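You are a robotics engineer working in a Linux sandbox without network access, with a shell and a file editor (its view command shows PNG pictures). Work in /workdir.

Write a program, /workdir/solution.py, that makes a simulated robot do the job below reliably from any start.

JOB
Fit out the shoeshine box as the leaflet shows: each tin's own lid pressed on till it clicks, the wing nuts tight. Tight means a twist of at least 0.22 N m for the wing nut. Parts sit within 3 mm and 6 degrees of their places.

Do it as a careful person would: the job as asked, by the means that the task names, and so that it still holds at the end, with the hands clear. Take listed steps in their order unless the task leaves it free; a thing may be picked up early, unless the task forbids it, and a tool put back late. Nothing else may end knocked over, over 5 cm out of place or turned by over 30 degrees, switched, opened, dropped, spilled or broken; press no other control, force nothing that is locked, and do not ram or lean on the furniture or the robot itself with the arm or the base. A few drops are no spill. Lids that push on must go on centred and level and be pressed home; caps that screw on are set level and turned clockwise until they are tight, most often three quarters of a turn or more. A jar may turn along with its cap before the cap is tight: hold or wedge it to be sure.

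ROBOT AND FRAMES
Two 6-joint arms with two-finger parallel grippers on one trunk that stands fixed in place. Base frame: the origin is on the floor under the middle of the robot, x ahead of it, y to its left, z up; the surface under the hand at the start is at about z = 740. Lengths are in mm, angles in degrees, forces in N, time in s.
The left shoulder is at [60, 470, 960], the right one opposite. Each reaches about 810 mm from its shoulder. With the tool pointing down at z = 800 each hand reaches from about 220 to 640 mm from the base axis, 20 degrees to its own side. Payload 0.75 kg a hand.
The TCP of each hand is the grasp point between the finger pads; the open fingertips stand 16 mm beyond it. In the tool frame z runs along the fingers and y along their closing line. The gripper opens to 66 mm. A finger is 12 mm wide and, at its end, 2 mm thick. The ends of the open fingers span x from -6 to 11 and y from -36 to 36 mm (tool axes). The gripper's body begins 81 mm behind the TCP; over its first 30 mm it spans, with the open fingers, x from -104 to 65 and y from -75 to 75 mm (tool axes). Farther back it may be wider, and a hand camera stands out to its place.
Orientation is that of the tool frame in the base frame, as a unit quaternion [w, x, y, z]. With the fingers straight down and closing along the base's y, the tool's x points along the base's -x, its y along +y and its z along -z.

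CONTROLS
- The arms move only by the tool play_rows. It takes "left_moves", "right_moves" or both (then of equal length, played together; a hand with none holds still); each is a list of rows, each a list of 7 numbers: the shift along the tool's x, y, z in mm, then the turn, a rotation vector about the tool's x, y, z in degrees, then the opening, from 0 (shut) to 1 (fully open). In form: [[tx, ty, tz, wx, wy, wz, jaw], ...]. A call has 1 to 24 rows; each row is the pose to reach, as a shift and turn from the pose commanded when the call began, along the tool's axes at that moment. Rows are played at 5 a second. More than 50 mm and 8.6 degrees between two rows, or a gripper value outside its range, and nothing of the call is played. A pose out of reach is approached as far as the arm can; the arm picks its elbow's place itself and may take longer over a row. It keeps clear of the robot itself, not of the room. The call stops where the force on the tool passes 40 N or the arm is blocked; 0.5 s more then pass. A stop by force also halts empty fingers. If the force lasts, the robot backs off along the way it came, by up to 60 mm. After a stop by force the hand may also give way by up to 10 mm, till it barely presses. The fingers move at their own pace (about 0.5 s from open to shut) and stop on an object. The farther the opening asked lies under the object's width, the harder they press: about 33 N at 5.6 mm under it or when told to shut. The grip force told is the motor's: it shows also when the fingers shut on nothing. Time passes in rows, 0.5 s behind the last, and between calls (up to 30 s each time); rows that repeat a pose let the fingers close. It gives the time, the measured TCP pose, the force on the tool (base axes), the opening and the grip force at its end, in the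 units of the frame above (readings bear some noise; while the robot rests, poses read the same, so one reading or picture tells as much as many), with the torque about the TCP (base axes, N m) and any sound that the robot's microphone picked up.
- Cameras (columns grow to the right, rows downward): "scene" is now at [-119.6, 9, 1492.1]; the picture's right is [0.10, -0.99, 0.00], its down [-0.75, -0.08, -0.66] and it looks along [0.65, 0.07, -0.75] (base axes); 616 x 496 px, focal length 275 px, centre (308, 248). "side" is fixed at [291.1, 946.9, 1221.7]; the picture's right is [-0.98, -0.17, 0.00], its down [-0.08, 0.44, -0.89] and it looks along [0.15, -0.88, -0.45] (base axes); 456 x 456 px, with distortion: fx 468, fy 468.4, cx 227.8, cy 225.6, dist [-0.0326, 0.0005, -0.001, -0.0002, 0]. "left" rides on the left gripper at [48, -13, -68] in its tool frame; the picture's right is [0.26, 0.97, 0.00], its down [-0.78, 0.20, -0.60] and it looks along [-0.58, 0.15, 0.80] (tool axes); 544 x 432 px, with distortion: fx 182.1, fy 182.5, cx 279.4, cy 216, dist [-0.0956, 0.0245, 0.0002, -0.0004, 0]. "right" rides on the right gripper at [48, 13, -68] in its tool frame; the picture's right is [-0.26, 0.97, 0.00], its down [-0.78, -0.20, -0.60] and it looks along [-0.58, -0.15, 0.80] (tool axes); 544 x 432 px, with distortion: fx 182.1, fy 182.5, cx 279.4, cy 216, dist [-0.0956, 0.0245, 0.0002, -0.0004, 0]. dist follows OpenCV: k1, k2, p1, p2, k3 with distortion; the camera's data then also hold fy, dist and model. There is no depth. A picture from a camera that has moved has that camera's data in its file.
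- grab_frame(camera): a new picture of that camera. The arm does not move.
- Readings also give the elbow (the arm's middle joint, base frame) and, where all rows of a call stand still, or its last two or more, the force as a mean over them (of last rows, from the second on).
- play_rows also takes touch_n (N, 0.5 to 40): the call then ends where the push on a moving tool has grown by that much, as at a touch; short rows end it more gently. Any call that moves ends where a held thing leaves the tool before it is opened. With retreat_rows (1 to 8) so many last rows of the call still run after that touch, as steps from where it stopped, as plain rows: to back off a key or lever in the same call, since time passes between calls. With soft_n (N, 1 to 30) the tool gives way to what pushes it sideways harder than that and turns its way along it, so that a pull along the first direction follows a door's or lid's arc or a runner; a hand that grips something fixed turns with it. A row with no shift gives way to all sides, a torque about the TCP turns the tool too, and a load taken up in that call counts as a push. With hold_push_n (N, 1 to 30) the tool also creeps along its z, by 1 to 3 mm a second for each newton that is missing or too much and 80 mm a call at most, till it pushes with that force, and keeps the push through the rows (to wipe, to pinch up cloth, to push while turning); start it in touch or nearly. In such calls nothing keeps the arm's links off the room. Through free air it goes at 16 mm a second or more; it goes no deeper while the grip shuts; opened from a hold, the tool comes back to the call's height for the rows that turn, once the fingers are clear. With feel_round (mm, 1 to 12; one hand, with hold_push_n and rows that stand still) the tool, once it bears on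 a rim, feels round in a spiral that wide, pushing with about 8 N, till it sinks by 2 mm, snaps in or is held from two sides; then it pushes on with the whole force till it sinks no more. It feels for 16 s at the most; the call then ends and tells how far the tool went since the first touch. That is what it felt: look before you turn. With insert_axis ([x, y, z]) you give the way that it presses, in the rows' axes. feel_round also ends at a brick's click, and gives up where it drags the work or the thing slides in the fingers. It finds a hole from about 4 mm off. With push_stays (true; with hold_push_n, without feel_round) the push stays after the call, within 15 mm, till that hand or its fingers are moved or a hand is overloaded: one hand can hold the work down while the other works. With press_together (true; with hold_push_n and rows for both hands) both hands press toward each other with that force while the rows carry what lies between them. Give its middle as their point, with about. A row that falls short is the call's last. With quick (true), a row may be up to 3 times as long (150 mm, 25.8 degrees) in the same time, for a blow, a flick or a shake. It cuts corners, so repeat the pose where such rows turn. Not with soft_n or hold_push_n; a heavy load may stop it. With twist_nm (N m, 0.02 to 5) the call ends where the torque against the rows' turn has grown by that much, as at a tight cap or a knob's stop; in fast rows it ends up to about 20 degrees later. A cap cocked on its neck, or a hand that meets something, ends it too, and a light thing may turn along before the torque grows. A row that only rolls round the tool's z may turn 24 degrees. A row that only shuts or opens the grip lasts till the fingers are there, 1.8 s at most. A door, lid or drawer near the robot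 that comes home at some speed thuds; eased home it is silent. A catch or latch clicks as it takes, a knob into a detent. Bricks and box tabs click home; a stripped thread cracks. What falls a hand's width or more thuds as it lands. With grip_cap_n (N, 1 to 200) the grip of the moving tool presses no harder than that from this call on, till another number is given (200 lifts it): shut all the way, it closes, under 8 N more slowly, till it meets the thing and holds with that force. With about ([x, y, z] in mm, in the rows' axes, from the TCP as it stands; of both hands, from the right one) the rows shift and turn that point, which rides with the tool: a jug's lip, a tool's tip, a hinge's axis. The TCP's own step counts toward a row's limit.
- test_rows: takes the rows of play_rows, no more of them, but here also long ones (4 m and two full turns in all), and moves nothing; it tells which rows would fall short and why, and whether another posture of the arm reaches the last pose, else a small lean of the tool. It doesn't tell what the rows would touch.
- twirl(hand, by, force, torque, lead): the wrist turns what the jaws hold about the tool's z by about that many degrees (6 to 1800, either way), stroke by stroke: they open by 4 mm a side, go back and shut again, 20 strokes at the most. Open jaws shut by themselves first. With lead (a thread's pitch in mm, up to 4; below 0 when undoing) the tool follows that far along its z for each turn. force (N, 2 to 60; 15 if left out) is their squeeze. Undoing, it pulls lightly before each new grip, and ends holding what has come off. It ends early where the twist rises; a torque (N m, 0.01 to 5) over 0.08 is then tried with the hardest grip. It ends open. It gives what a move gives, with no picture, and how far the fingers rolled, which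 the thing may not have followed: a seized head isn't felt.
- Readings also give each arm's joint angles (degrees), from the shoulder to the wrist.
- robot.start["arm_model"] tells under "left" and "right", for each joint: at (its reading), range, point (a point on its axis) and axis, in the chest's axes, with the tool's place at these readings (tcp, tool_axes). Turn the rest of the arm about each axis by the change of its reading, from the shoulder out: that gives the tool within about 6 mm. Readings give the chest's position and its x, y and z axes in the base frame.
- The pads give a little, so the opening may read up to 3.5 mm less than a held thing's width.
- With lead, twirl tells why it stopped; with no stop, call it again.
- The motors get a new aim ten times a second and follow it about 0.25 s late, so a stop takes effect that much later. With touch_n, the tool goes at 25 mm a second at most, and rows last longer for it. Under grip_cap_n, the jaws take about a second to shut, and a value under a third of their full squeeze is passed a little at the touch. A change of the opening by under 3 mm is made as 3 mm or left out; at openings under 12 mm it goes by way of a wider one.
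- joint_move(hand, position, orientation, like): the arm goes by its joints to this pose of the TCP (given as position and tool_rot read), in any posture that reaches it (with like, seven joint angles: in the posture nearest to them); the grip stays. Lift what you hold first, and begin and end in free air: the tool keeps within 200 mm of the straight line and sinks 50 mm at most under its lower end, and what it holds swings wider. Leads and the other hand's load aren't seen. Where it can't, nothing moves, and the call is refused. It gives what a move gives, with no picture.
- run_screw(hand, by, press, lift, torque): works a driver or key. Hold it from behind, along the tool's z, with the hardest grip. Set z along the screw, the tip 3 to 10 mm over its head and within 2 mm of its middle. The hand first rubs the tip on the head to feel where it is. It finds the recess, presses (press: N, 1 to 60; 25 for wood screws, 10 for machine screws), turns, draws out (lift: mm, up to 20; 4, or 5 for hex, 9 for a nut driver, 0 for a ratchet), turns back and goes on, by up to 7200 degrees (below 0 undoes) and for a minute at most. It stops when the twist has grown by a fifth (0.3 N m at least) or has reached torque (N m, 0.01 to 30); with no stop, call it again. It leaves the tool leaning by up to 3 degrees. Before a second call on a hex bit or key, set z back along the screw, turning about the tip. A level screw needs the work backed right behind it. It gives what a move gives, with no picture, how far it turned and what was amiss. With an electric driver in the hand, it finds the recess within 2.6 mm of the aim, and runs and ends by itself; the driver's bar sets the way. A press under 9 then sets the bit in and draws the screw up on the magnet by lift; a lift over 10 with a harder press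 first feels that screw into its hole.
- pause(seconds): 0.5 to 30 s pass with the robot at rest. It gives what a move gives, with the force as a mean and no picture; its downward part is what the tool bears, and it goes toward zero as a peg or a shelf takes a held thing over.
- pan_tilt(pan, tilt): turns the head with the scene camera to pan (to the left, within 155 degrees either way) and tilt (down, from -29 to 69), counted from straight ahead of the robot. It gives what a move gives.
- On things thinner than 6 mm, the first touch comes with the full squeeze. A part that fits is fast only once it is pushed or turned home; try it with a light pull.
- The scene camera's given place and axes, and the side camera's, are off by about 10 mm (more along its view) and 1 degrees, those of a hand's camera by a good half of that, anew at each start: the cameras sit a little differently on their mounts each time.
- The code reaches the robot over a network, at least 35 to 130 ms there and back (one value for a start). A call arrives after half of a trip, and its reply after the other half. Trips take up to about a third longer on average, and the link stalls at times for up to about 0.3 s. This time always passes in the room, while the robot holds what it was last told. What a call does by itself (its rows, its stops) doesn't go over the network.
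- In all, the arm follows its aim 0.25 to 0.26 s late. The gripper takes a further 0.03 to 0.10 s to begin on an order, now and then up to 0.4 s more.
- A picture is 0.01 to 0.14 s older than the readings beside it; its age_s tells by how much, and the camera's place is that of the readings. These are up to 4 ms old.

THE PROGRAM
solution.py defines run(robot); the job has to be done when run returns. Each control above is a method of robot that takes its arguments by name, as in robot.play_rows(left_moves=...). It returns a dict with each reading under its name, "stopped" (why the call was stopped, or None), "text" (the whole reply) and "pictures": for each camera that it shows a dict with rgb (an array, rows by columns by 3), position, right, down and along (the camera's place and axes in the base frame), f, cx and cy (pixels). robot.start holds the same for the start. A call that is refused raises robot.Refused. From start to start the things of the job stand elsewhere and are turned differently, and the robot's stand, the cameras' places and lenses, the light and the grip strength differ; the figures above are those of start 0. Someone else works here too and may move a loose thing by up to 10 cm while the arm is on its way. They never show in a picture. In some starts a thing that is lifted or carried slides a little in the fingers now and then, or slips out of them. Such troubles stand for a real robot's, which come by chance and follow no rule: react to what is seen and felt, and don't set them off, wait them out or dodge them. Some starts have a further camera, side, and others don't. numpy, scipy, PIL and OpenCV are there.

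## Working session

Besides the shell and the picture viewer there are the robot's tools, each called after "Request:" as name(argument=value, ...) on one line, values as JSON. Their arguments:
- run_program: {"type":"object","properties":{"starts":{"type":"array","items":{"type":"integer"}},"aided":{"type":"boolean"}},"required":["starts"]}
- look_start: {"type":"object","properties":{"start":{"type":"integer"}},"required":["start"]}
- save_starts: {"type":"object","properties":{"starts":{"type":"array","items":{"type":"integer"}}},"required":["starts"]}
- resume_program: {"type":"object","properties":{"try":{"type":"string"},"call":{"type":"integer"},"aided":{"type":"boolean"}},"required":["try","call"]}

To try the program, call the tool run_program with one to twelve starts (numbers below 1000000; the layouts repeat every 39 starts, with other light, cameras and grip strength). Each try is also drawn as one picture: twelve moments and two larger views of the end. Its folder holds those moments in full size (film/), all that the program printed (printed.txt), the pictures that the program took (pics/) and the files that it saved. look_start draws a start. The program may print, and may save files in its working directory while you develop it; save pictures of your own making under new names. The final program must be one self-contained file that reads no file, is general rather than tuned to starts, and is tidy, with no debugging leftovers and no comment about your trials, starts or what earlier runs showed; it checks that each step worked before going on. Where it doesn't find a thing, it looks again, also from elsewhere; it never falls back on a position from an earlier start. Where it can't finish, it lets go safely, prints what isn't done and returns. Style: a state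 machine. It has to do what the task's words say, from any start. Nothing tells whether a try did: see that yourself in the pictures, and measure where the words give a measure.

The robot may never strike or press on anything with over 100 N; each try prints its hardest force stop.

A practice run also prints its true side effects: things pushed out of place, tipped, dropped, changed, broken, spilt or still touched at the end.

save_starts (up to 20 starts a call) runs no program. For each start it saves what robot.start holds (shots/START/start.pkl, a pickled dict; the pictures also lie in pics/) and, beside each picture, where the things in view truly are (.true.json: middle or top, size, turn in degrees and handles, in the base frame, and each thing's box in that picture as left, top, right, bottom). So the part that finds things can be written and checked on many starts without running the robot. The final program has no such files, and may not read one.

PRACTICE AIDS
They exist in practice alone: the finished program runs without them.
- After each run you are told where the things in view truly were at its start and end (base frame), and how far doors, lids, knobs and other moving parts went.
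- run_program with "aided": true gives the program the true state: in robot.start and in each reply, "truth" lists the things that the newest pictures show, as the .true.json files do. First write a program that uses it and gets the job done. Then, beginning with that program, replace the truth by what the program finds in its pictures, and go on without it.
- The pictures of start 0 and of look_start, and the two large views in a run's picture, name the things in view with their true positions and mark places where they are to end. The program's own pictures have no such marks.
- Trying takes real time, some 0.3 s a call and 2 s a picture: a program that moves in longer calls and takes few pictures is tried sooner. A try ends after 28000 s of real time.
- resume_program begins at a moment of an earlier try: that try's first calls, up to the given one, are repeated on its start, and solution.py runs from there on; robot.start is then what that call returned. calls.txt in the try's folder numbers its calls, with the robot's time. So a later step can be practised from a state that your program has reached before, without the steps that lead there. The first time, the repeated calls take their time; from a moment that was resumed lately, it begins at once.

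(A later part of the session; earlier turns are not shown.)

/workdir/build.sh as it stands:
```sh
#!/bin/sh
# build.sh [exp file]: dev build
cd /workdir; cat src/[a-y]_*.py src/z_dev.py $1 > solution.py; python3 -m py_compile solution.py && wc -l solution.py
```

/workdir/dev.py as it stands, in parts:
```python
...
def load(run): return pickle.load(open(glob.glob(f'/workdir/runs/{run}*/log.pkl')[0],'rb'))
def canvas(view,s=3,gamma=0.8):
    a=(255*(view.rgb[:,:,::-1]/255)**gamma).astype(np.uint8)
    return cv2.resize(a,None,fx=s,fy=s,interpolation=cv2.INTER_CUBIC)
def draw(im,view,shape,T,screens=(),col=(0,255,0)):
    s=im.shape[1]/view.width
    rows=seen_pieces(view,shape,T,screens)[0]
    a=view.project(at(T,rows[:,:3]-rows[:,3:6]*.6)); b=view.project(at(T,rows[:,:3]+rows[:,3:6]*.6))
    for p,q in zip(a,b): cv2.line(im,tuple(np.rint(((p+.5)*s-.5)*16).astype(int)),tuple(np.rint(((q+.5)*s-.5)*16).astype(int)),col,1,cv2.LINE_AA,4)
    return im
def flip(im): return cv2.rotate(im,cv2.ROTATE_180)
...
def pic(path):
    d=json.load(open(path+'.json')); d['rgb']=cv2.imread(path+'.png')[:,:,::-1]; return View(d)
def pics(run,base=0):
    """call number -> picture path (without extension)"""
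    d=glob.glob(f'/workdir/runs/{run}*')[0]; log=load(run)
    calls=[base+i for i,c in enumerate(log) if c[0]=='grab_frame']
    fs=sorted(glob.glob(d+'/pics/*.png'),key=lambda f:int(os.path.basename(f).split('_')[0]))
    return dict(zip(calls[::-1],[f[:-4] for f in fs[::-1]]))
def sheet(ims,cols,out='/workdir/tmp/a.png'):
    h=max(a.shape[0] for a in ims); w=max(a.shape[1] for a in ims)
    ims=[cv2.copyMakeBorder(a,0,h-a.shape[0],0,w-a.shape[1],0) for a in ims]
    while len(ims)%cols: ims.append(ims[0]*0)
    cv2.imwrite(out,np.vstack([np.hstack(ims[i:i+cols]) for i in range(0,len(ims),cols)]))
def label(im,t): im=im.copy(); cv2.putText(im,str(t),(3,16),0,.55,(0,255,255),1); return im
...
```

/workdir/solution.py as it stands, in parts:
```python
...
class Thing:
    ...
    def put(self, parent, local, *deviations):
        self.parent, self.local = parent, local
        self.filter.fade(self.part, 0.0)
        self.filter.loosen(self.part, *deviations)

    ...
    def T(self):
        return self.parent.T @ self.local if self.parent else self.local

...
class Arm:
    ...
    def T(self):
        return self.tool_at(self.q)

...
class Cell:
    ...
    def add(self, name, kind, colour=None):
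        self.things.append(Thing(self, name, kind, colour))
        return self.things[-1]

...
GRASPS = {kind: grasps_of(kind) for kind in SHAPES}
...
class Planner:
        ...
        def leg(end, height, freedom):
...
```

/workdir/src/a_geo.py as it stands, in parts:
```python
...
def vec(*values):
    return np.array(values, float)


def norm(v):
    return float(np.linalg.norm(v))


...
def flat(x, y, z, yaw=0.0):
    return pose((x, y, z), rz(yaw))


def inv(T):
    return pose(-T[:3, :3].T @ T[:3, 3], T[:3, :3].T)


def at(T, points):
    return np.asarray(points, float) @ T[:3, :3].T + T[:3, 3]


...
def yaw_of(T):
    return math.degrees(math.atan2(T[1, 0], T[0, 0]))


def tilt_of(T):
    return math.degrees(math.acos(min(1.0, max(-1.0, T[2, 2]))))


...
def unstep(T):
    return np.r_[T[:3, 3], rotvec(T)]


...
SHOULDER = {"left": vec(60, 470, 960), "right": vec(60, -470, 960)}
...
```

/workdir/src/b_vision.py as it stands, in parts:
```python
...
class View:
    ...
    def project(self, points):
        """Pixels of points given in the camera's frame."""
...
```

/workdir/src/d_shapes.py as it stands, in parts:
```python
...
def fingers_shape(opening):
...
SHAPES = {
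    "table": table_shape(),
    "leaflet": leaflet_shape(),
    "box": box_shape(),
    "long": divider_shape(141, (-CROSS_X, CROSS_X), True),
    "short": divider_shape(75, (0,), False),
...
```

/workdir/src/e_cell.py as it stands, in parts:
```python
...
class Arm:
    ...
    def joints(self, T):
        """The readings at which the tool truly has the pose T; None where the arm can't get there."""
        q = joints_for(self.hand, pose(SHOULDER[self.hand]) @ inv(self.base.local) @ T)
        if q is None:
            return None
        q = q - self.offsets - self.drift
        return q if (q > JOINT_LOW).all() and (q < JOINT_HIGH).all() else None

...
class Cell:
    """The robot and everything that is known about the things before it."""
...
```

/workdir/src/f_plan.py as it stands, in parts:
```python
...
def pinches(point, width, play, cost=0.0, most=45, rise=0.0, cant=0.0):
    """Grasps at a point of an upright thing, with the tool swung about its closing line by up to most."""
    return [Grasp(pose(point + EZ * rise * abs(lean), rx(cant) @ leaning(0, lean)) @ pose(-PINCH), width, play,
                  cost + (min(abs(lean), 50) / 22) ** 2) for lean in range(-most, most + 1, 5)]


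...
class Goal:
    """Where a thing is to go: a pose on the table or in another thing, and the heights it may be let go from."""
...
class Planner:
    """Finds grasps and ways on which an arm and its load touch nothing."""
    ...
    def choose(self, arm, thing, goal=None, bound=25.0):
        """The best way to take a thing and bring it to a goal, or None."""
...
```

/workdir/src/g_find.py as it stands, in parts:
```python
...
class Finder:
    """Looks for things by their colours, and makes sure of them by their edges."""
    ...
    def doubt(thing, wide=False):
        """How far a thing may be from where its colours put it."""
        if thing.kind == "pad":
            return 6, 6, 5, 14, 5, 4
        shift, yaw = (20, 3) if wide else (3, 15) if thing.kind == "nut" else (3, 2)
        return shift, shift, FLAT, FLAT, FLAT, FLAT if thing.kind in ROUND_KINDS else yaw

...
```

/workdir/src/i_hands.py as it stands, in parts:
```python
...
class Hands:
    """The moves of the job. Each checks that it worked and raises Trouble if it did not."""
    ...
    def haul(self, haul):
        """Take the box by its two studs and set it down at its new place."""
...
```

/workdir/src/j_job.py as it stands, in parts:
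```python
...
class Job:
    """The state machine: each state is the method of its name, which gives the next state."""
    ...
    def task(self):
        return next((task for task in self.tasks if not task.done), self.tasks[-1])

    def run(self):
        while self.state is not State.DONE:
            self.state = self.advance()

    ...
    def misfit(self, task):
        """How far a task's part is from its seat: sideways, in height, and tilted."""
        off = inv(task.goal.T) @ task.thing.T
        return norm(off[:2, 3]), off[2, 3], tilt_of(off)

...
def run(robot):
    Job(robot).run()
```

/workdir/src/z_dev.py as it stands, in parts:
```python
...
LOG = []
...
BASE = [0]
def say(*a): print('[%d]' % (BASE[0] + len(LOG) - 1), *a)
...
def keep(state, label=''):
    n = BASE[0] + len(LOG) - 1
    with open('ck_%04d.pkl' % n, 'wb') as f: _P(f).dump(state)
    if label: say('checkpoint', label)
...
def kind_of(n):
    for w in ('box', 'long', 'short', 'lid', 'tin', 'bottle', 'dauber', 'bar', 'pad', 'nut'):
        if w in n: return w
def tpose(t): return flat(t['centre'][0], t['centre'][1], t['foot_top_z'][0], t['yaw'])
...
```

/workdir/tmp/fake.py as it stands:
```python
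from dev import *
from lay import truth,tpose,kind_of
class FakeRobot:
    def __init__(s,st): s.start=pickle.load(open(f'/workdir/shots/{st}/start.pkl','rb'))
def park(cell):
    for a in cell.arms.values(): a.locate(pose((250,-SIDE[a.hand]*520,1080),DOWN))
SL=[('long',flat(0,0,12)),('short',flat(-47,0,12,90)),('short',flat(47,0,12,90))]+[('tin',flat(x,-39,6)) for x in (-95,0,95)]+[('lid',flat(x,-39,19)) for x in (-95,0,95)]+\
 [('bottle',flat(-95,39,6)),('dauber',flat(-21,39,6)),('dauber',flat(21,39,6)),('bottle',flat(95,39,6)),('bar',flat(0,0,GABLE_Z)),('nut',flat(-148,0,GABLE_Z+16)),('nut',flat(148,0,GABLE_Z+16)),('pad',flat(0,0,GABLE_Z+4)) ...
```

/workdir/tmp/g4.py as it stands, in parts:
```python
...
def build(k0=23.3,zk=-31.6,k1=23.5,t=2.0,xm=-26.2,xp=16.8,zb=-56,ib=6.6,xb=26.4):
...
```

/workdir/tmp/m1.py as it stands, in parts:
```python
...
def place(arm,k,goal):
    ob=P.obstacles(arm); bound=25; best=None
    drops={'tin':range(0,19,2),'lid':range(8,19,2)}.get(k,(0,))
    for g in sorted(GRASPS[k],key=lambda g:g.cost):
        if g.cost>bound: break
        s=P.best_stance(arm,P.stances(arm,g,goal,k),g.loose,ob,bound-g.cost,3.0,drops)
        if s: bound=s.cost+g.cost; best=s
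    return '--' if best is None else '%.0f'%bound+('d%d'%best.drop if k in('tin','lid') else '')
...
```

```bash
cd /workdir && df -h . | tail -1 && du -sh runs && cat > exp/dbg.py <<'E'
def fs(f): return '-' if f is None else '%.2f/%.0f%s'%(f.score,f.amount,'W' if f.doubt[0]>1 else '')
def f1(v): return '('+' '.join('%.1f'%x for x in v)+')'
JOB=[None]
def true_of(job,thing):
    """truth of the thing: relative to box when in it"""
    R=job.cell.robot; c=at(thing.T,thing.shape.middle)
    ts=[t for t in R.last_truth if kind_of(t['name'])==thing.kind and (thing.colour is None or thing.colour in t['name'])]
    if not ts: return ''
    t=min(ts,key=lambda t:norm(vec(*t['centre'])-c)); b=[t for t in R.last_truth if 'box' in t['name']]
    if b and thing.parent is not None: return 'true in box %s tilt %s'%(f1(at(inv(tpose(b[0])),vec(*t['centre'][:2],t['foot_top_z'][0]))),t['tilt'])
    return 'true %s yaw %s tilt %s'%(t['centre'],t['yaw'],t['tilt'])
_advance=Job.advance
def _adv(self):
    JOB[0]=self; s=self.state; t=time.process_time()
    if s.name in('PLAN','INSERT','CHECK','MOVE_BOX','RECOVER'): keep(self)
    n=BASE[0]+len(LOG)-1; r=_advance(self); x=''
    if s.name=='PLAN' and r.name=='APPROACH':
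        p=self.leg; x='%s at %s -> %s %s cost %.1f lean %.0f drop %s'%(self.thing.name,f1(self.thing.T[:3,3]),'box' if p.goal.parent else f1(p.goal.T[:3,3]),p.arm.hand,p.cost,180-tilt_of(p.grasp.tool),p.place.drop)
    if r.name=='MOVE_BOX': x='%s %.0f -> %s %.0f pull %d'%(f1(self.box.T[:2,3]),yaw_of(self.box.T),f1(self.haul.goal[:2,3]),yaw_of(self.haul.goal),len(self.haul.pull))
    if s.name=='MOVE_BOX' and self.box.known: x='%s %.1f %s'%(f1(self.box.T[:2,3]),yaw_of(self.box.T),true_of(self,self.box))
    if s.name in('SURVEY','LOOK_OVER','SEARCH'): x='missing %s'%[t.name for t in self.things if not t.known]*any(not t.known for t in self.things)
    if s.name in('INSERT','SET_DOWN','PRESS','SCREW') and self.thing.known: x='%s %s'%(f1(self.misfit(self.task)) if self.task.thing else f1(self.thing.T[:3,3]),true_of(self,self.thing))
    print('== [%d-%d] t%.0f cpu%.0f %s -> %s %s'%(n,BASE[0]+len(LOG)-1,self.cell.robot.clock,time.process_time()-t,s.name,r.name,x))
    return r
Job.advance=_adv
_m2=Cell.measure
FITS=[]
def _m3(self,view,thing,*a,**k):
    f=_m2(self,view,thing,*a,**k); FITS.append((thing,f)); return f
Cell.measure=_m3
_look=Cell.look
def _lk(self,arm,*things):
    del FITS[:]; before=things[-1].local; r=_look(self,arm,*things); th=things[-1]; j=JOB[0]; x=''
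    if j and th.parent and j.leg and th is j.thing and j.leg.goal.parent:
        o=inv(j.leg.goal.T)@th.T
        if norm(o[:2,3])<20: x='seat %s tilt %.1f'%(f1(o[:3,3]),tilt_of(o))
    say('  look',' '.join(t.kind+' '+fs(f) for t,f in FITS),'d',f1(unstep(inv(before)@th.local)),x,'w%.1f'%arm.width if arm else '')
    return r
Cell.look=_lk
_find_all=Finder.find_all
def _fa(self,things,views,near=None):
    miss=[t for t in things if not t.known]; _find_all(self,things,views,near)
    if miss and JOB[0] and JOB[0].state.name!='SURVEY': say('  refind',[(t.name,t.known and f1(t.T[:2,3])) for t in miss])
Finder.find_all=_fa
_tighten=Hands.tighten
def _tg(self,arm,idle):
    t0,q0=arm.twist,arm.q[5]; r=_tighten(self,arm,idle); say('  tighten idle %.2f from %.2f to %.2f in %.0f deg'%(idle,t0,arm.twist,arm.q[5]-q0),r); return r
Hands.tighten=_tg
E
cat > exp/full.py <<'E'
def main(robot): Job(robot).run()
E
./build.sh "exp/dbg.py exp/full.py"
```

```text
/dev/vda        252G  2.6G   79G   4% /
788M	runs
2561 solution.py
```

Request:
run_program(starts=[36], aided=true)

```text
start 36: the program ran to its end; ended at 1179 s after 554 calls; force stops 24, the hardest at 56 N; side effects: cross divider is still touched; picture: runs/027_start36/film.png
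truly, at the start (base frame, mm): shoeshine box middle [470.0, -5.0, 815.0], turned -80.0 degrees; long divider middle [451.0, -223.0, 764.0], turned -2.0 degrees; short divider middle [449.0, -265.0, 764.0], turned -2.0 degrees; short divider middle [448.0, -307.0, 764.0], turned -2.0 degrees; small black polish tin middle [379.0, 315.0, 751.0], turned -66.0 degrees; small brown polish tin middle [507.0, 215.0, 751.0], turned 48.0 degrees; small neutral polish tin middle [522.0, 357.0, 751.0], turned -41.0 degrees; blue-capped bottle middle [602.0, 310.0, 784.0], turned -179.0 degrees; red-capped bottle middle [621.0, 56.0, 784.0], turned -19.0 degrees; round dauber middle [527.0, -479.0, 782.0], turned 22.0 degrees; round dauber middle [719.0, -403.0, 782.0], turned 73.0 degrees; footrest bar middle [285.0, -14.0, 748.0], turned -92.0 degrees; rubber-topped foot pad middle [395.0, -400.0, 760.0], turned 0.0 degrees; black tin lid middle [520.0, 446.0, 745.0], turned -95.0 degrees; brown tin lid middle [331.0, 215.0, 745.0], turned -179.0 degrees; neutral tin lid middle [269.0, 361.0, 745.0], turned -102.0 degrees
truly, at the end (base frame, mm): shoeshine box middle [440.0, 99.0, 815.0], turned -97.0 degrees; long divider middle [409.0, 105.0, 754.0], turned 83.0 degrees; short divider middle [408.0, 64.0, 790.0], turned -9.0 degrees; short divider middle [448.0, -306.0, 764.0], turned -2.0 degrees; small black polish tin middle [379.0, 315.0, 751.0], turned -66.0 degrees; small brown polish tin middle [515.0, 286.0, 751.0], turned 22.0 degrees; small neutral polish tin middle [522.0, 357.0, 751.0], turned -41.0 degrees; blue-capped bottle middle [602.0, 310.0, 784.0], turned -179.0 degrees; red-capped bottle middle [621.0, 56.0, 784.0], turned -19.0 degrees; round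 dauber middle [527.0, -479.0, 782.0], turned 22.0 degrees; round dauber middle [719.0, -403.0, 782.0], turned 73.0 degrees; footrest bar middle [293.0, -18.0, 748.0], turned -90.0 degrees; rubber-topped foot pad middle [395.0, -400.0, 760.0], turned 0.0 degrees; black tin lid middle [520.0, 446.0, 745.0], turned -95.0 degrees; brown tin lid middle [331.0, 215.0, 745.0], turned -179.0 degrees; neutral tin lid middle [269.0, 361.0, 745.0], turned -102.0 degrees
0) seat (8.8 -0.4 18.8) tilt 3.5 w2.9
[499]   look box 0.31/335W bar - short 0.32/46W d (0.0 0.0 0.0 0.0 0.0 0.0) seat (-0.5 3.7 20.9) tilt 1.3 w2.9
[507]    !! play_rows None ['the left tool went since the first touch: [0.6, 1.2, -1.1]']
[508]   look box 0.25/308 bar - short 0.32/38W d (0.0 0.0 0.0 0.0 0.0 0.0) seat (8.0 -2.6 17.8) tilt 3.7 w2.9
INSERT: the short divider does not go in
== [464-509] t1061 cpu5 INSERT -> RECOVER (456.5 65.5 771.7) true in box (38.6 -43.6 12.0) tilt 23
== [509-510] t1062 cpu0 RECOVER -> INSERT 
[512]   look box 0.32/459W bar - short 0.30/42W d (0.0 0.0 0.0 0.0 0.0 0.0) seat (-2.7 -0.9 55.3) tilt 0.2 w2.9
[514]   look box 0.31/424W bar - short 0.42/33W d (0.0 0.0 0.0 0.0 0.0 0.0) seat (1.6 2.9 42.6) tilt 0.0 w2.9
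[516]   look box 0.30/398W bar - short 0.29/33W d (0.0 0.0 0.0 0.0 0.0 0.0) seat (0.4 3.0 34.2) tilt 0.5 w2.9
[524]    !! play_rows None ['the left tool went since the first touch: [1.2, 1.0, -1.7]']
[525]   look box 0.25/295 bar - short 0.33/42W d (0.0 0.0 0.0 0.0 0.0 0.0) seat (7.9 -3.1 16.7) tilt 3.3 w2.9
[527]   look box 0.30/332W bar - short 0.33/36W d (0.0 0.0 0.0 0.0 0.0 0.0) seat (-2.0 -0.8 19.7) tilt 1.3 w2.9
[531]    !! play_rows None ['the left tool went since the first touch: [-0.2, 0.0, -2.2]']
[532]   look box 0.29/324 bar - short 0.30/26W d (0.0 0.0 0.0 0.0 0.0 0.0) seat (2.4 -2.1 16.0) tilt 2.4 w2.9
[534]   look box 0.27/331W bar - short 0.29/37W d (0.0 0.0 0.0 0.0 0.0 0.0) seat (-4.5 5.5 17.2) tilt 0.5 w2.9
[542]    !! play_rows None ['the left tool went since the first touch: [0.9, 1.9, -0.8]']
[543]   look box 0.23/306 bar - short 0.33/36W d (0.0 0.0 0.0 0.0 0.0 0.0) seat (6.7 -1.4 15.3) tilt 3.0 w2.9
[545]   look box 0.22/309 bar - short 0.30/36W d (0.0 0.0 0.0 0.0 0.0 0.0) seat (2.8 4.2 16.3) tilt 0.9 w2.9
[552]    !! play_rows None ['the left tool went since the first touch: [0.9, 1.5, -1.0]']
[553]   look box 0.21/309 bar - short 0.31/35W d (0.0 0.0 0.0 0.0 0.0 0.0) seat (4.5 -2.2 14.8) tilt 3.3 w2.9
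INSERT: the short divider does not go in
== [510-554] t1179 cpu5 INSERT -> FINISH (450.8 64.7 768.6) true in box (38.6 -27.5 12.0) tilt 21
not done:  short
not done:  short
not done: black tin
not done: brown tin
not done: neutral tin
not done: black lid
not done: brown lid
not done: neutral lid
not done: blue bottle
not done:  dauber
not done:  dauber
not done: red bottle
not done:  bar
not done:  nut
not done:  nut
not done:  pad
== [554-554] t1179 cpu0 FINISH -> DONE 
calls 555 real 1317 cpu 73
```

```bash
cd /workdir && head -c 9000 runs/027_start36/printed.txt | cut -c1-220
```

```text
== [0-21] t39 cpu19 SURVEY -> PLAN 
== [21-21] t39 cpu1 PLAN -> MOVE_BOX (475.2 -3.8) -80 -> (450.0 10.0) -95 pull 1
[23]   look box 0.81/403 d (-0.1 -0.0 0.0 -0.0 -0.0 0.0)  w30.1
[25]   look box 0.81/395 d (0.1 0.0 -0.0 0.0 -0.0 0.0)  w30.1
[33]   look box 0.80/501 d (0.2 0.0 -0.0 0.0 0.0 0.0)  w30.1
[35]   look box 0.77/542 d (-0.1 0.1 0.0 -0.0 -0.0 -0.0)  w30.1
[43]   look box 0.81/489 d (-2.7 -1.5 -0.0 0.0 -0.0 -0.1)  w30.1
[45]   look box 0.81/414 d (0.0 0.5 -0.0 -0.0 0.0 0.1)  w30.1
== [21-45] t84 cpu2 MOVE_BOX -> LOOK_OVER (449.1 12.8) -95.0 true [444.0, 11.0, 815.0] yaw -95.0 tilt 0
== [45-48] t93 cpu0 LOOK_OVER -> PLAN 
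== [48-48] t93 cpu1 PLAN -> APPROACH brown tin at (511.5 217.5 740.0) -> (515.0 255.0 740.0) left cost 0.2 lean 10 drop 0
[50]   look box 0.76/59 bar - tin 0.70/54 d (-0.0 -0.1 -0.0 0.0 0.0 -0.0)  w65.9
== [48-50] t99 cpu0 APPROACH -> PICK 
[52]   look tin 0.79/54 d (0.1 0.0 -0.0 0.0 0.0 -0.0)  w65.9
[59]    !! play_rows stopped in row 1 (left hand): the force on the tool passed its limit at 40 N (the readings are from after the stop); the commanded pose is now the measured one ['stopped in row 1 (left hand): the for
[61]   look tin 0.80/47W d (2.2 0.7 -3.5 -1.2 -1.4 -0.0)  w51.2
== [50-61] t109 cpu0 PICK -> SET_DOWN 
[63]   look box 0.93/30 tin 0.74/47 d (0.1 0.0 -0.2 0.1 -0.2 -0.0)  w51.2
[65]   look tin 0.74/47 d (0.1 0.0 -0.1 0.1 -0.3 -0.0)  w51.2
[70]   look tin 0.74/53 d (-0.9 -2.3 -0.0 -0.0 0.0 0.0)  w65.9
== [61-70] t118 cpu0 SET_DOWN -> LOOK_OVER (513.8 252.8 740.0) true [509.0, 251.0, 751.0] yaw 23.0 tilt 0
== [70-72] t122 cpu0 LOOK_OVER -> PLAN 
== [72-72] t122 cpu1 PLAN -> PLAN 
== [72-72] t122 cpu0 PLAN -> APPROACH long divider at (457.3 -222.0 746.0) -> box right cost 1.6 lean 20 drop 0
[74]   look box 0.98/32 bar - long 0.82/40 d (0.1 0.0 0.0 0.0 0.0 -0.0)  w18.2
== [72-74] t128 cpu0 APPROACH -> PICK 
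[76]   look long 0.83/58 d (0.0 -0.0 0.0 -0.0 -0.0 0.0)  w18.2
[85]   look long 0.69/36 d (0.1 -0.3 0.5 0.1 -0.1 0.2)  w2.9
== [74-85] t138 cpu0 PICK -> INSERT 
[87]   look box 0.82/407 bar 0.96/50 long 0.92/36 d (-0.0 -0.1 -0.4 0.1 0.1 -0.1) seat (0.8 0.6 54.3) tilt 0.2 w2.9
[89]   look box 0.82/393 bar 0.96/45 long 0.90/36 d (0.0 -0.0 -0.1 0.0 0.0 -0.0) seat (-0.4 0.6 46.2) tilt 0.1 w2.9
[91]   look box 0.83/341 bar 0.93/93 long 0.87/36 d (-0.0 0.0 0.1 -0.0 -0.0 -0.0) seat (1.6 2.3 42.5) tilt 0.2 w2.9
[93]   look box 0.83/333 bar 0.93/93 long 0.87/36 d (-0.0 -0.0 -0.0 -0.0 0.0 -0.0) seat (0.9 0.7 36.5) tilt 0.1 w2.9
[99]   look box 0.79/270 bar 0.93/44 long 0.88/36 d (-0.0 -0.1 0.0 -0.1 -0.0 -0.0) seat (1.8 -0.4 -0.2) tilt 0.2 w2.9
[103]   look box 0.84/351 bar 0.94/93 long 0.90/61 d (-0.9 0.3 -0.4 0.1 -0.7 0.1) seat (0.9 -0.3 -0.4) tilt 0.7 w17.9
== [85-103] t160 cpu2 INSERT -> CHECK (1.0 -0.4 0.7) true in box (1.1 -0.9 12.0) tilt 0
== [103-103] t160 cpu0 CHECK -> LOOK_OVER 
== [103-106] t167 cpu0 LOOK_OVER -> PLAN 
== [106-106] t167 cpu0 PLAN -> APPROACH short divider at (456.6 -264.0 746.0) -> box right cost 0.2 lean 10 drop 0
[108]   look box 0.91/45 bar - short 0.86/47 d (0.0 0.1 0.0 0.0 0.0 0.0)  w17.9
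== [106-108] t171 cpu0 APPROACH -> PICK 
[110]   look short 0.88/40 d (-0.0 0.1 0.0 -0.0 0.0 0.0)  w17.9
[116]   look short 0.84/33 d (0.5 -0.1 0.3 -0.3 0.2 -0.1)  w2.9
== [108-116] t179 cpu0 PICK -> INSERT 
[119]   look box 0.84/503 bar 0.90/39 short 0.90/33 d (-0.1 0.1 0.4 0.0 0.3 -0.1) seat (0.8 -2.2 57.3) tilt 0.5 w2.9
[121]   look box 0.83/463 bar 0.93/35 short 0.88/33 d (-0.0 0.0 0.2 -0.0 0.3 -0.1) seat (0.5 0.1 42.6) tilt 0.5 w2.9
[123]   look box 0.81/437 bar 0.94/32 short 0.95/32 d (-0.0 0.0 0.2 -0.0 -0.0 0.0) seat (0.1 0.0 36.2) tilt 0.2 w2.9
[131]   look box 0.83/300 bar 0.91/27 short 0.95/30 d (-0.2 0.0 0.2 -0.1 -0.1 -0.0) seat (0.9 0.4 1.2) tilt 0.1 w2.9
[135]   look box 0.82/457 bar 0.95/34 short 0.93/52 d (0.1 -0.4 0.2 -0.1 0.0 -0.0) seat (-0.1 0.4 0.2) tilt 0.1 w17.9
== [116-135] t203 cpu1 INSERT -> LOOK_OVER (445.2 -33.7 752.2) true in box (46.2 0.0 12.0) tilt 0
== [135-138] t212 cpu0 LOOK_OVER -> PLAN 
== [138-138] t212 cpu0 PLAN -> APPROACH short divider at (445.2 -33.7 752.2) -> box left cost 1.7 lean 25 drop 0
[141]   look box 0.84/497 bar 0.97/38 short 0.96/69W d (-1.1 1.4 0.4 2.3 -1.8 -0.1)  w17.6
== [138-141] t220 cpu0 APPROACH -> PICK 
[143]   look short 0.96/74W d (-1.0 2.8 1.7 5.0 1.7 -0.1)  w17.6
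[149]   look short 0.93/51 d (0.3 -0.3 0.7 -1.0 2.6 -0.3)  w2.9
== [141-149] t228 cpu0 PICK -> INSERT 
[151]   look box 0.38/529W bar 0.94/12 short 0.90/51W d (1.2 1.0 0.2 2.1 3.2 0.0) seat (-1.9 -8.3 64.1) tilt 5.2 w2.9
[153]   look box 0.35/527W bar 0.89/12 short 0.92/50 d (0.6 -0.0 -0.1 -0.0 0.6 0.1) seat (-5.1 -3.2 45.4) tilt 0.2 w2.9
[155]   look box 0.40/513W bar 0.76/14 short 0.90/50 d (0.1 -0.1 0.0 -0.1 0.2 0.1) seat (-2.4 -1.0 35.5) tilt 0.4 w2.9
[162]    !! play_rows None ['the left tool went since the first touch: [0.8, 0.3, -10.9]']
[163]   look box 0.36/466W bar 0.68/11 short 0.90/53W d (1.7 -0.2 -1.5 -0.1 -11.1 0.5) seat (1.1 1.5 19.3) tilt 9.7 w2.9
[165]   look box 0.35/512W bar 0.89/16 short 0.85/57 d (-0.3 0.3 -0.4 0.4 -0.7 -0.7) seat (-8.1 2.8 20.4) tilt 12.0 w2.9
[172]    !! play_rows stopped in row 2 (left hand): it sank and bears again, or is held from two sides; the commanded pose is now the measured one ['the left tool went since the first touch: [-4.0, 3.9, -10.3]', 'stopped
[173]   look box 0.37/507W bar 0.96/21 short 0.82/61W d (-2.5 -0.7 -1.8 -0.8 -7.7 1.0) seat (-2.6 2.0 19.7) tilt 10.6 w2.9
[175]   look box 0.38/531W bar 0.95/17 short 0.84/65W d (-0.1 -0.1 -1.0 -0.3 -4.4 -0.6) seat (-5.4 1.0 31.9) tilt 15.4 w2.9
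[182]    !! play_rows stopped in row 2 (left hand): it sank and bears again, or is held from two sides; the commanded pose is now the measured one ['the left tool went since the first touch: [2.9, -0.6, -6.0]', 'stopped 
[183]   look box 0.37/493W bar 0.95/25 short 0.66/67W d (-5.3 -0.4 -3.9 0.5 -9.3 0.8) seat (10.2 -2.4 21.6) tilt 8.5 w2.9
[185]   look box 0.38/486W bar 0.91/20 short 0.67/69 d (0.1 0.0 -0.1 0.1 -0.0 0.1) seat (9.4 -2.5 33.9) tilt 8.8 w2.9
[192]    !! play_rows stopped in row 2 (left hand): it sank and bears again, or is held from two sides; the commanded pose is now the measured one ['the left tool went since the first touch: [3.7, -0.4, -5.7]', 'stopped 
[193]   look box 0.36/493W bar 0.96/25 short 0.56/71W d (0.0 -0.0 0.0 0.0 0.0 -0.0) seat (5.7 -0.5 28.7) tilt 1.2 w2.9
INSERT: the short divider does not go in
== [149-194] t301 cpu5 INSERT -> RECOVER (457.8 59.5 784.7) true in box (45.2 -17.7 16.0) tilt 15
== [194-195] t302 cpu0 RECOVER -> INSERT 
[197]   look box 0.36/482W bar 0.95/25 short 0.57/76W d (0.0 -0.0 -0.0 -0.0 0.0 0.0) seat (0.7 1.7 57.1) tilt 0.3 w2.9
[199]   look box 0.36/489W bar 0.96/34 short 0.62/75W d (-0.0 -0.0 0.0 0.0 0.0 -0.0) seat (0.1 -0.6 44.6) tilt 0.2 w2.9
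[201]   look box 0.37/511W bar 0.96/35 short 0.56/74W d (-0.0 -0.0 0.0 0.0 0.0 -0.0) seat (-1.0 1.3 35.0) tilt 0.2 w2.9
[208]    !! play_rows None ['the left tool went since the first touch: [1.9, -0.1, -1.1]']
[209]   look box 0.37/476W bar 0.96/20 short 0.51/73 d (0.0 0.0 0.0 -0.0 0.0 0.0) seat (10.6 -7.4 29.5) tilt 3.9 w2.9
[211]   look box 0.35/490W bar 0.97/21 short 0.57/73W d (0.0 -0.0 0.0 -0.0 -0.0 0.0) seat (9.0 -5.3 28.7) tilt 3.4 w2.9
[219]    !! play_rows None ['the left tool went since the first touch: [2.1, -0.5, -0.9]']
[220]   look box 0.36/476W bar 0.97/21 short 0.60/72W d (0.0 -0.0 0.0 0.0 0.0 -0.0) seat (11.5 -4.8 27.5) tilt 3.1 w2.9
[222]   look box 0.35/480W bar 0.97/22 short 0.59/73W d (-0.0 -0.0 0.0 -0.0 -0.0 0.0) seat (9.2 -1.2 27.5) tilt 2.7 w2.9
[230]    !! play_rows None ['the left tool went since the first touch: [2.6, -0.5, -1.8]']
[231]   look box 0.36/479W bar 0.95/23 short 0.53/74W d (0.0 0.0 0.0 0.0 0.0 -0.0) seat (10.4 -8.9 28.2) tilt 4.0 w2.9
[233]   look box 0.35/483W bar 0.97/22 short 0.53/71W d (-0.0 -0.0 0.0 -0.0 -0.0 0.0) seat (8.5 -7.0 28.0) tilt 3.0 w2.9
[241]    !! play_rows None ['the left tool went since the first touch: [1.6, -1.0, -1.8]']
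[242]   look box 0.38/482W bar 0.98/31 short 0.53/71W d (0.0 0.0 0.0 0.0 0.0 -0.0) seat (7.0 -11.6 28.1) tilt 3.8 w2.9
INSERT: the short divider does not go in
== [195-243] t420 cpu5 INSERT -> RECOVER (457.4 49.9 779.9) true in box (45.4 -15.4 12.0) tilt 14
== [243-244] t421 cpu0 RECOVER -> INSERT 
[246]   look box 0.36/472W bar 0.93/24 short 0.36/66W d (0.0 0.0 0.0 0.0 0.0 -0.0) seat (-2.4 -1.3 54.6) tilt 0.5 w3.8
[248]   look box 0.37/468W bar 0.96/26 short 0.46/73W d (0.0 0.0 -0.0
```

View /workdir/runs/027_start36/film.png

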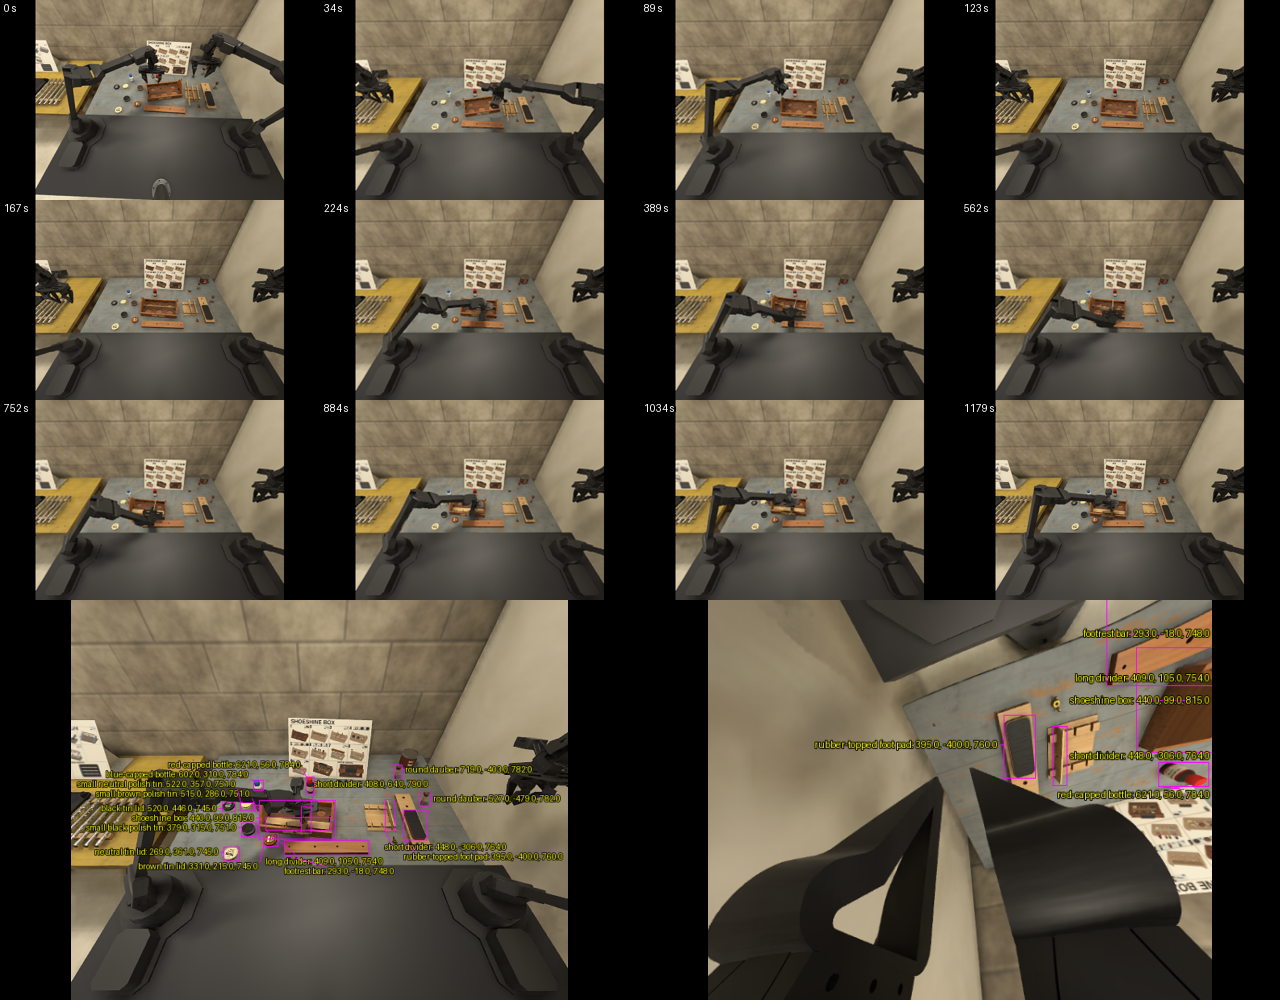

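```bash
cd /workdir && sed -n 30,200p dev.py | grep -n "def " ; sed -n '/^def pics/,$p' dev.py; cat > tmp/cl.py <<'E'
from dev import *
L=load(sys.argv[1]); base=int(sys.argv[4]) if len(sys.argv)>4 else 0
for i in range(int(sys.argv[2]),int(sys.argv[3])+1):
    n,k,o=L[i-base]
    hs=[h for h in('left','right') if h+'_moves' in k]
    if not hs: print(i,n,k); continue
    for h in hs:
        r=np.array(k[h+'_moves']); print(i,h[0],len(r),r[-1],'pos',np.array(o[h+'_position']),'F',np.array(o[h+'_wrist_force']),'w',o[h+'_gripper_width'],'t%.1f'%o['clock'],{a:b for a,b in k.items() if 'moves' not in a and a!='insert_axis'} or '',(o['stopped'] or '')[:40],o.get('heard',''))
E
./py tmp/cl.py 027 49 70; ./py tmp/cl.py 027 139 152
```

```text
24:def pic(path):
26:def pics(run,base=0):
32:def sheet(ims,cols,out='/workdir/tmp/a.png'):
37:def label(im,t): im=im.copy(); cv2.putText(im,str(t),(3,16),0,.55,(0,255,255),1); return im
39:    def persistent_load(s, i): return None if i=='robot' else globals()[i[6:]] if i.startswith('class') else SHAPES[i[6:]]
40:def ck(run,n): return _U(open(glob.glob(f'/workdir/runs/{run}*/ck_{n:04d}.pkl')[0],'rb')).load()
def pics(run,base=0):
    """call number -> picture path (without extension)"""
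    d=glob.glob(f'/workdir/runs/{run}*')[0]; log=load(run)
    calls=[base+i for i,c in enumerate(log) if c[0]=='grab_frame']
    fs=sorted(glob.glob(d+'/pics/*.png'),key=lambda f:int(os.path.basename(f).split('_')[0]))
    return dict(zip(calls[::-1],[f[:-4] for f in fs[::-1]]))
def sheet(ims,cols,out='/workdir/tmp/a.png'):
    h=max(a.shape[0] for a in ims); w=max(a.shape[1] for a in ims)
    ims=[cv2.copyMakeBorder(a,0,h-a.shape[0],0,w-a.shape[1],0) for a in ims]
    while len(ims)%cols: ims.append(ims[0]*0)
    cv2.imwrite(out,np.vstack([np.hstack(ims[i:i+cols]) for i in range(0,len(ims),cols)]))
def label(im,t): im=im.copy(); cv2.putText(im,str(t),(3,16),0,.55,(0,255,255),1); return im
class _U(pickle.Unpickler):
    def persistent_load(s, i): return None if i=='robot' else globals()[i[6:]] if i.startswith('class') else SHAPES[i[6:]]
def ck(run,n): return _U(open(glob.glob(f'/workdir/runs/{run}*/ck_{n:04d}.pkl')[0],'rb')).load()
49 l 20 [-264.86 -304.03  279.19    1.13    8.54  -25.85    1.  ] pos [510.3 218.1 801.3] F [-7.6  3.9  2. ] w 65.9 t99.4   
50 grab_frame {'camera': 'left'}
51 l 3 [-4.   -1.43 20.34  0.1  -0.05  0.25  1.  ] pos [513.1 217.  779.9] F [-7.1  3.7  2.1] w 65.9 t100.9   
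52 grab_frame {'camera': 'left'}
53 l 1 [ 1.04 -0.21 -9.58  0.83 -0.65  0.23  1.  ] pos [512.  217.5 775.8] F [10.9 -5.9 -4.8] w 65.9 t101.8   
54 l 1 [-1.68 -1.65 -4.14  0.09 -0.34  0.2   1.  ] pos [513.2 217.7 778. ] F [ 1.5  0.2 -4.5] w 65.9 t102.7   
55 l 1 [ 2.2   1.8   3.52 -0.12  0.46 -0.46  1.  ] pos [511.2 217.5 776.5] F [11.9 -5.4 -4.4] w 65.9 t103.5   
56 l 1 [-2.68  3.68 11.96 -1.2   0.69 -0.31  1.  ] pos [512.5 219.7 777.1] F [-5.5  3.1  1.8] w 65.9 t104.3   
57 l 1 [ 3.24 -2.39  0.58 -0.13  0.03  0.48  1.  ] pos [513.3 219.2 777. ] F [-8.7  5.   1.8] w 65.9 t105.1   
58 l 2 [ 0.8   1.5  12.89 -0.26  0.15  0.3   1.  ] pos [512.  217.6 768.1] F [ 0.3 -0.4  2.2] w 65.9 t106.1   
59 l 1 [-0.02 -0.09 -0.34  0.01 -0.    0.01  0.  ] pos [513.  217.5 768.7] F [ 3.2 -1.5  1.8] w 51.2 t107.0  stopped in row 1 (left hand): the force  
60 l 6 [  3.3   -2.13 -39.31   0.74  -0.72  -0.05   0.  ] pos [511.6 218.7 794.1] F [ 2.3 -0.5 -5.2] w 51.2 t108.9   
61 grab_frame {'camera': 'left'}
62 l 5 [-17.2   29.15  -9.79  -5.66   0.6   24.52   0.  ] pos [515.4 250.2 803.3] F [ 5.3 -3.4 -4.2] w 51.2 t110.7   
63 grab_frame {'camera': 'left'}
64 l 5 [ 0.63  1.77 43.06 -0.58  2.17 -0.06  0.  ] pos [514.9 250.8 780.5] F [ 0.8 -0.2  3.4] w 51.2 t112.5   
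65 grab_frame {'camera': 'left'}
66 l 5 [-4.4  -1.27  6.29  0.34  0.02  0.09  0.  ] pos [514.7 251.5 770. ] F [-9.   4.5  1.7] w 51.2 t114.2   
67 l 1 [ 0.41  0.18 -0.   -0.05  0.12 -0.    0.  ] pos [514.8 251.5 769.9] F [-2.5  0.   1.8] w 51.2 t115.1   
68 l 1 [ 0.04  0.02 -0.   -0.01  0.01  0.    1.  ] pos [515.2 251.4 770.1] F [-8.5  4.3  1.7] w 65.9 t116.1   
69 l 6 [  8.3   -1.09 -58.55   0.52  -1.35   0.16   1.  ] pos [515.2 251.1 812.1] F [ 0.8 -1.3 -4.6] w 65.9 t117.9   
70 grab_frame {'camera': 'left'}
139 l 24 [-254.8  -341.68  125.27  -23.68   -2.72  126.5     0.27] pos [499.4 182.3 952.2] F [-6.7  4.5 -0.3] w 17.6 t217.7   
140 l 10 [-255.76   46.8    65.47  -12.12    4.05   54.68    0.27] pos [412.  -36.5 825.1] F [-6.3 10.7  2.3] w 17.6 t220.3   
141 grab_frame {'camera': 'left'}
142 l 2 [ 1.99 -2.95  0.04 -3.28 -1.34 -1.69  0.27] pos [414.2 -32.1 809.6] F [  7.  -13.3  -3.2] w 17.6 t221.6   
143 grab_frame {'camera': 'left'}
144 l 2 [-2.78 -0.35  2.58 -4.73  1.5  -2.03  0.27] pos [411.6 -32.1 805. ] F [  6.8 -12.3  -3.6] w 17.6 t222.9   
145 l 3 [-17.87  -1.5   29.09   0.93  -0.77   0.62   0.27] pos [412.1 -34.4 789.6] F [-4.4  8.3  2.6] w 17.6 t224.1   
146 l 1 [-4.67 -3.62  3.62  0.52 -0.36  0.4   0.27] pos [411.5 -34.6 787.5] F [ 0.4 -0.7  3.1] w 17.6 t224.9   
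147 l 1 [ 0.64  0.23 -0.71 -0.07  0.04 -0.06  0.  ] pos [411.5 -34.4 787. ] F [-0.8  1.8  3.3] w 3.5 t226.2   
148 l 7 [ 29.54   3.1  -52.29  -0.99   0.75   0.24   0.  ] pos [408.6 -27.1 816.6] F [  6.6 -11.4  -9.7] w 2.9 t228.2   
149 grab_frame {'camera': 'left'}
150 l 3 [ 15.28 -83.97 -25.85   5.28  -1.48   0.92   0.  ] pos [419.4  51.3 850.1] F [  4.4 -10.8  -2.8] w 2.9 t229.6   
151 grab_frame {'camera': 'left'}
152 l 4 [-9.51 -8.38 28.98  4.29 -4.78  0.8   0.  ] pos [419.9  54.9 833.1] F [-5.6  5.   0.7] w 2.9 t231.6   
```

```bash
cd /workdir && sed -i "s/return None if i=='robot' else globals/return None if i=='robot' else State[i[6:]] if i.startswith('state') else globals/" dev.py && cat > tmp/ov.py <<'E'
from dev import *
# ov.py RUN "calls" cols scale [kinds] : red = prior, green = fit
run=sys.argv[1]; calls=eval(sys.argv[2]); cols=int(sys.argv[3]); s=float(sys.argv[4]); kinds=sys.argv[5].split(',') if len(sys.argv)>5 else None
base,items=pickle.load(open(glob.glob(f'/workdir/runs/{run}*/items.pkl')[0],'rb')); P=pics(run,base); ims=[]
for c in calls:
    v=pic(P[c]); im=canvas(v,s); box=None
    for it in items:
        if it['call']!=c or kinds is None or it['kind'] not in kinds: continue
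        sc=[(SHAPES[k],T,0.3) for k,T in it['others']]+([(fingers_shape(round(max(0,it['arm'][0]))),it['arm'][1],0.7)] if it['arm'] else [])
        if os.environ.get('PRIOR','1')=='1': draw(im,v,SHAPES[it['kind']],it['T0'],sc,(0,0,255))
        if it['T'] is not None: draw(im,v,SHAPES[it['kind']],it['T'],sc,(0,255,0))
        box=v.project(at(it['T0'],SHAPES[it['kind']].middle[None]))[0]
    w=int(os.environ.get('CROP',0))
    if w and box is not None:
        u,vv=(box*s).astype(int); h=int(w*s); im=np.pad(im,((h,h),(h,h),(0,0)))[max(vv,0):max(vv,0)+2*h,max(u,0):max(u,0)+2*h]
    if 'scene' not in P[c]: im=flip(im)
    ims.append(label(im,c))
sheet(ims,cols)
E
CROP=110 ./py tmp/ov.py 027 "[52,61,141,143,149,151]" 3 2.3 tin,short
```

```text
(no output)
```

View /workdir/tmp/a.png

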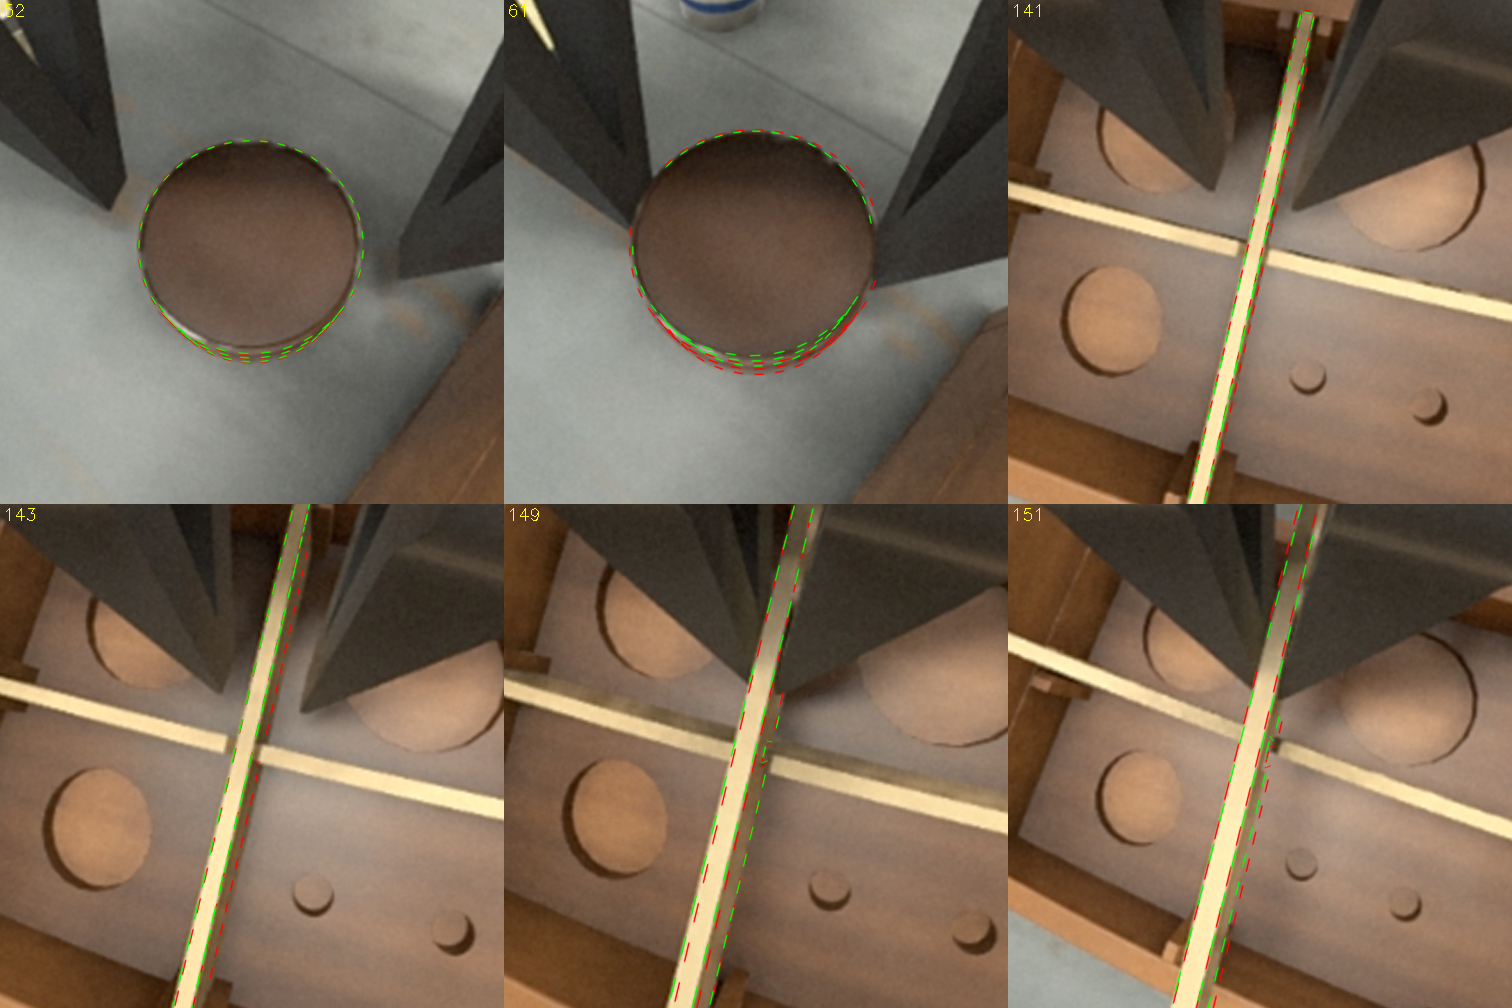

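```bash
cd /workdir && cat > tmp/m5.py <<'E'
from fake import *
cell=Cell(FakeRobot(0)); park(cell); P=Planner(cell); box=cell.add('box','box'); lo=cell.add('l','long'); sh=cell.add('s','short'); R=cell.arms['right']
lo.put(box,flat(0,0,12),np.zeros(6)); sh.put(None,flat(450,-310,746,0),np.zeros(6))
GRASPS['short']=[g for x in (-20,20,-40,40) for g in pinches((x,0,23),4,14,cost=(abs(x)>30)*1.5,most=55)]
for yaw in (-100,-90,-80,-70):
  for x in (420,450,480):
    out=[]
    for y in range(-20,101,20):
        box.put(None,flat(x,y,740,yaw),np.zeros(6)); p=P.choose(R,sh,Goal(box,flat(-47,0,12,90)),40)
        d=norm((at(box.T,(-47,-150,0))-SHOULDER['right'])[:2])
        out.append('%4.1f/%2.0f/%3.0f/%.0f'%(p.cost,180-tilt_of(p.grasp.tool),R.joints(p.place.tool)[2],d) if p else '    -    /%.0f '%d)
    print(yaw,x,' '.join(out))
E
./py tmp/m5.py
```

```text
-100 420  3.1/30/ 50/567  7.2/35/ 40/585     -    /604      -    /623      -    /641      -    /660      -    /679 
-100 450  5.4/35/ 44/579     -    /597      -    /616      -    /634      -    /652      -    /671      -    /689 
-100 480 12.1/30/ 35/593     -    /611      -    /628      -    /646      -    /664      -    /683      -    /701 
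-90 420  1.3/20/ 54/540  2.4/30/ 53/558  4.9/35/ 46/577 13.0/35/ 37/595     -    /614      -    /633      -    /652 
-90 450  2.1/30/ 55/552  3.7/35/ 49/570  8.9/35/ 37/588     -    /607      -    /625      -    /643      -    /662 
-90 480  3.2/35/ 52/566  6.9/35/ 41/583 23.8/40/ 37/601     -    /619      -    /637      -    /655      -    /673 
-80 420  0.6/15/ 58/513  1.2/20/ 55/531  2.1/30/ 56/550  3.5/35/ 50/568  8.5/35/ 38/587     -    /606      -    /625 
-80 450  1.0/20/ 56/525  1.9/30/ 58/543  2.9/35/ 54/561  5.9/35/ 43/580 12.9/35/ 37/598     -    /616      -    /635 
-80 480  1.7/25/ 54/539  2.7/35/ 56/557  4.7/35/ 46/575 10.2/40/ 40/592     -    /610      -    /628      -    /647 
-70 420  0.4/10/ 58/487  0.6/15/ 57/505  1.2/20/ 55/524  1.9/30/ 58/542  2.9/35/ 54/561  6.0/35/ 43/580 12.4/35/ 38/598
-70 450  0.7/15/ 58/500  1.0/20/ 56/518  1.7/25/ 54/536  2.6/35/ 57/554  4.4/35/ 47/572  9.4/40/ 41/591     -    /609 
-70 480  1.1/20/ 57/515  1.6/25/ 55/532  2.4/30/ 53/550  3.6/35/ 50/567  7.9/40/ 45/585 21.9/40/ 41/603     -    /621 
```

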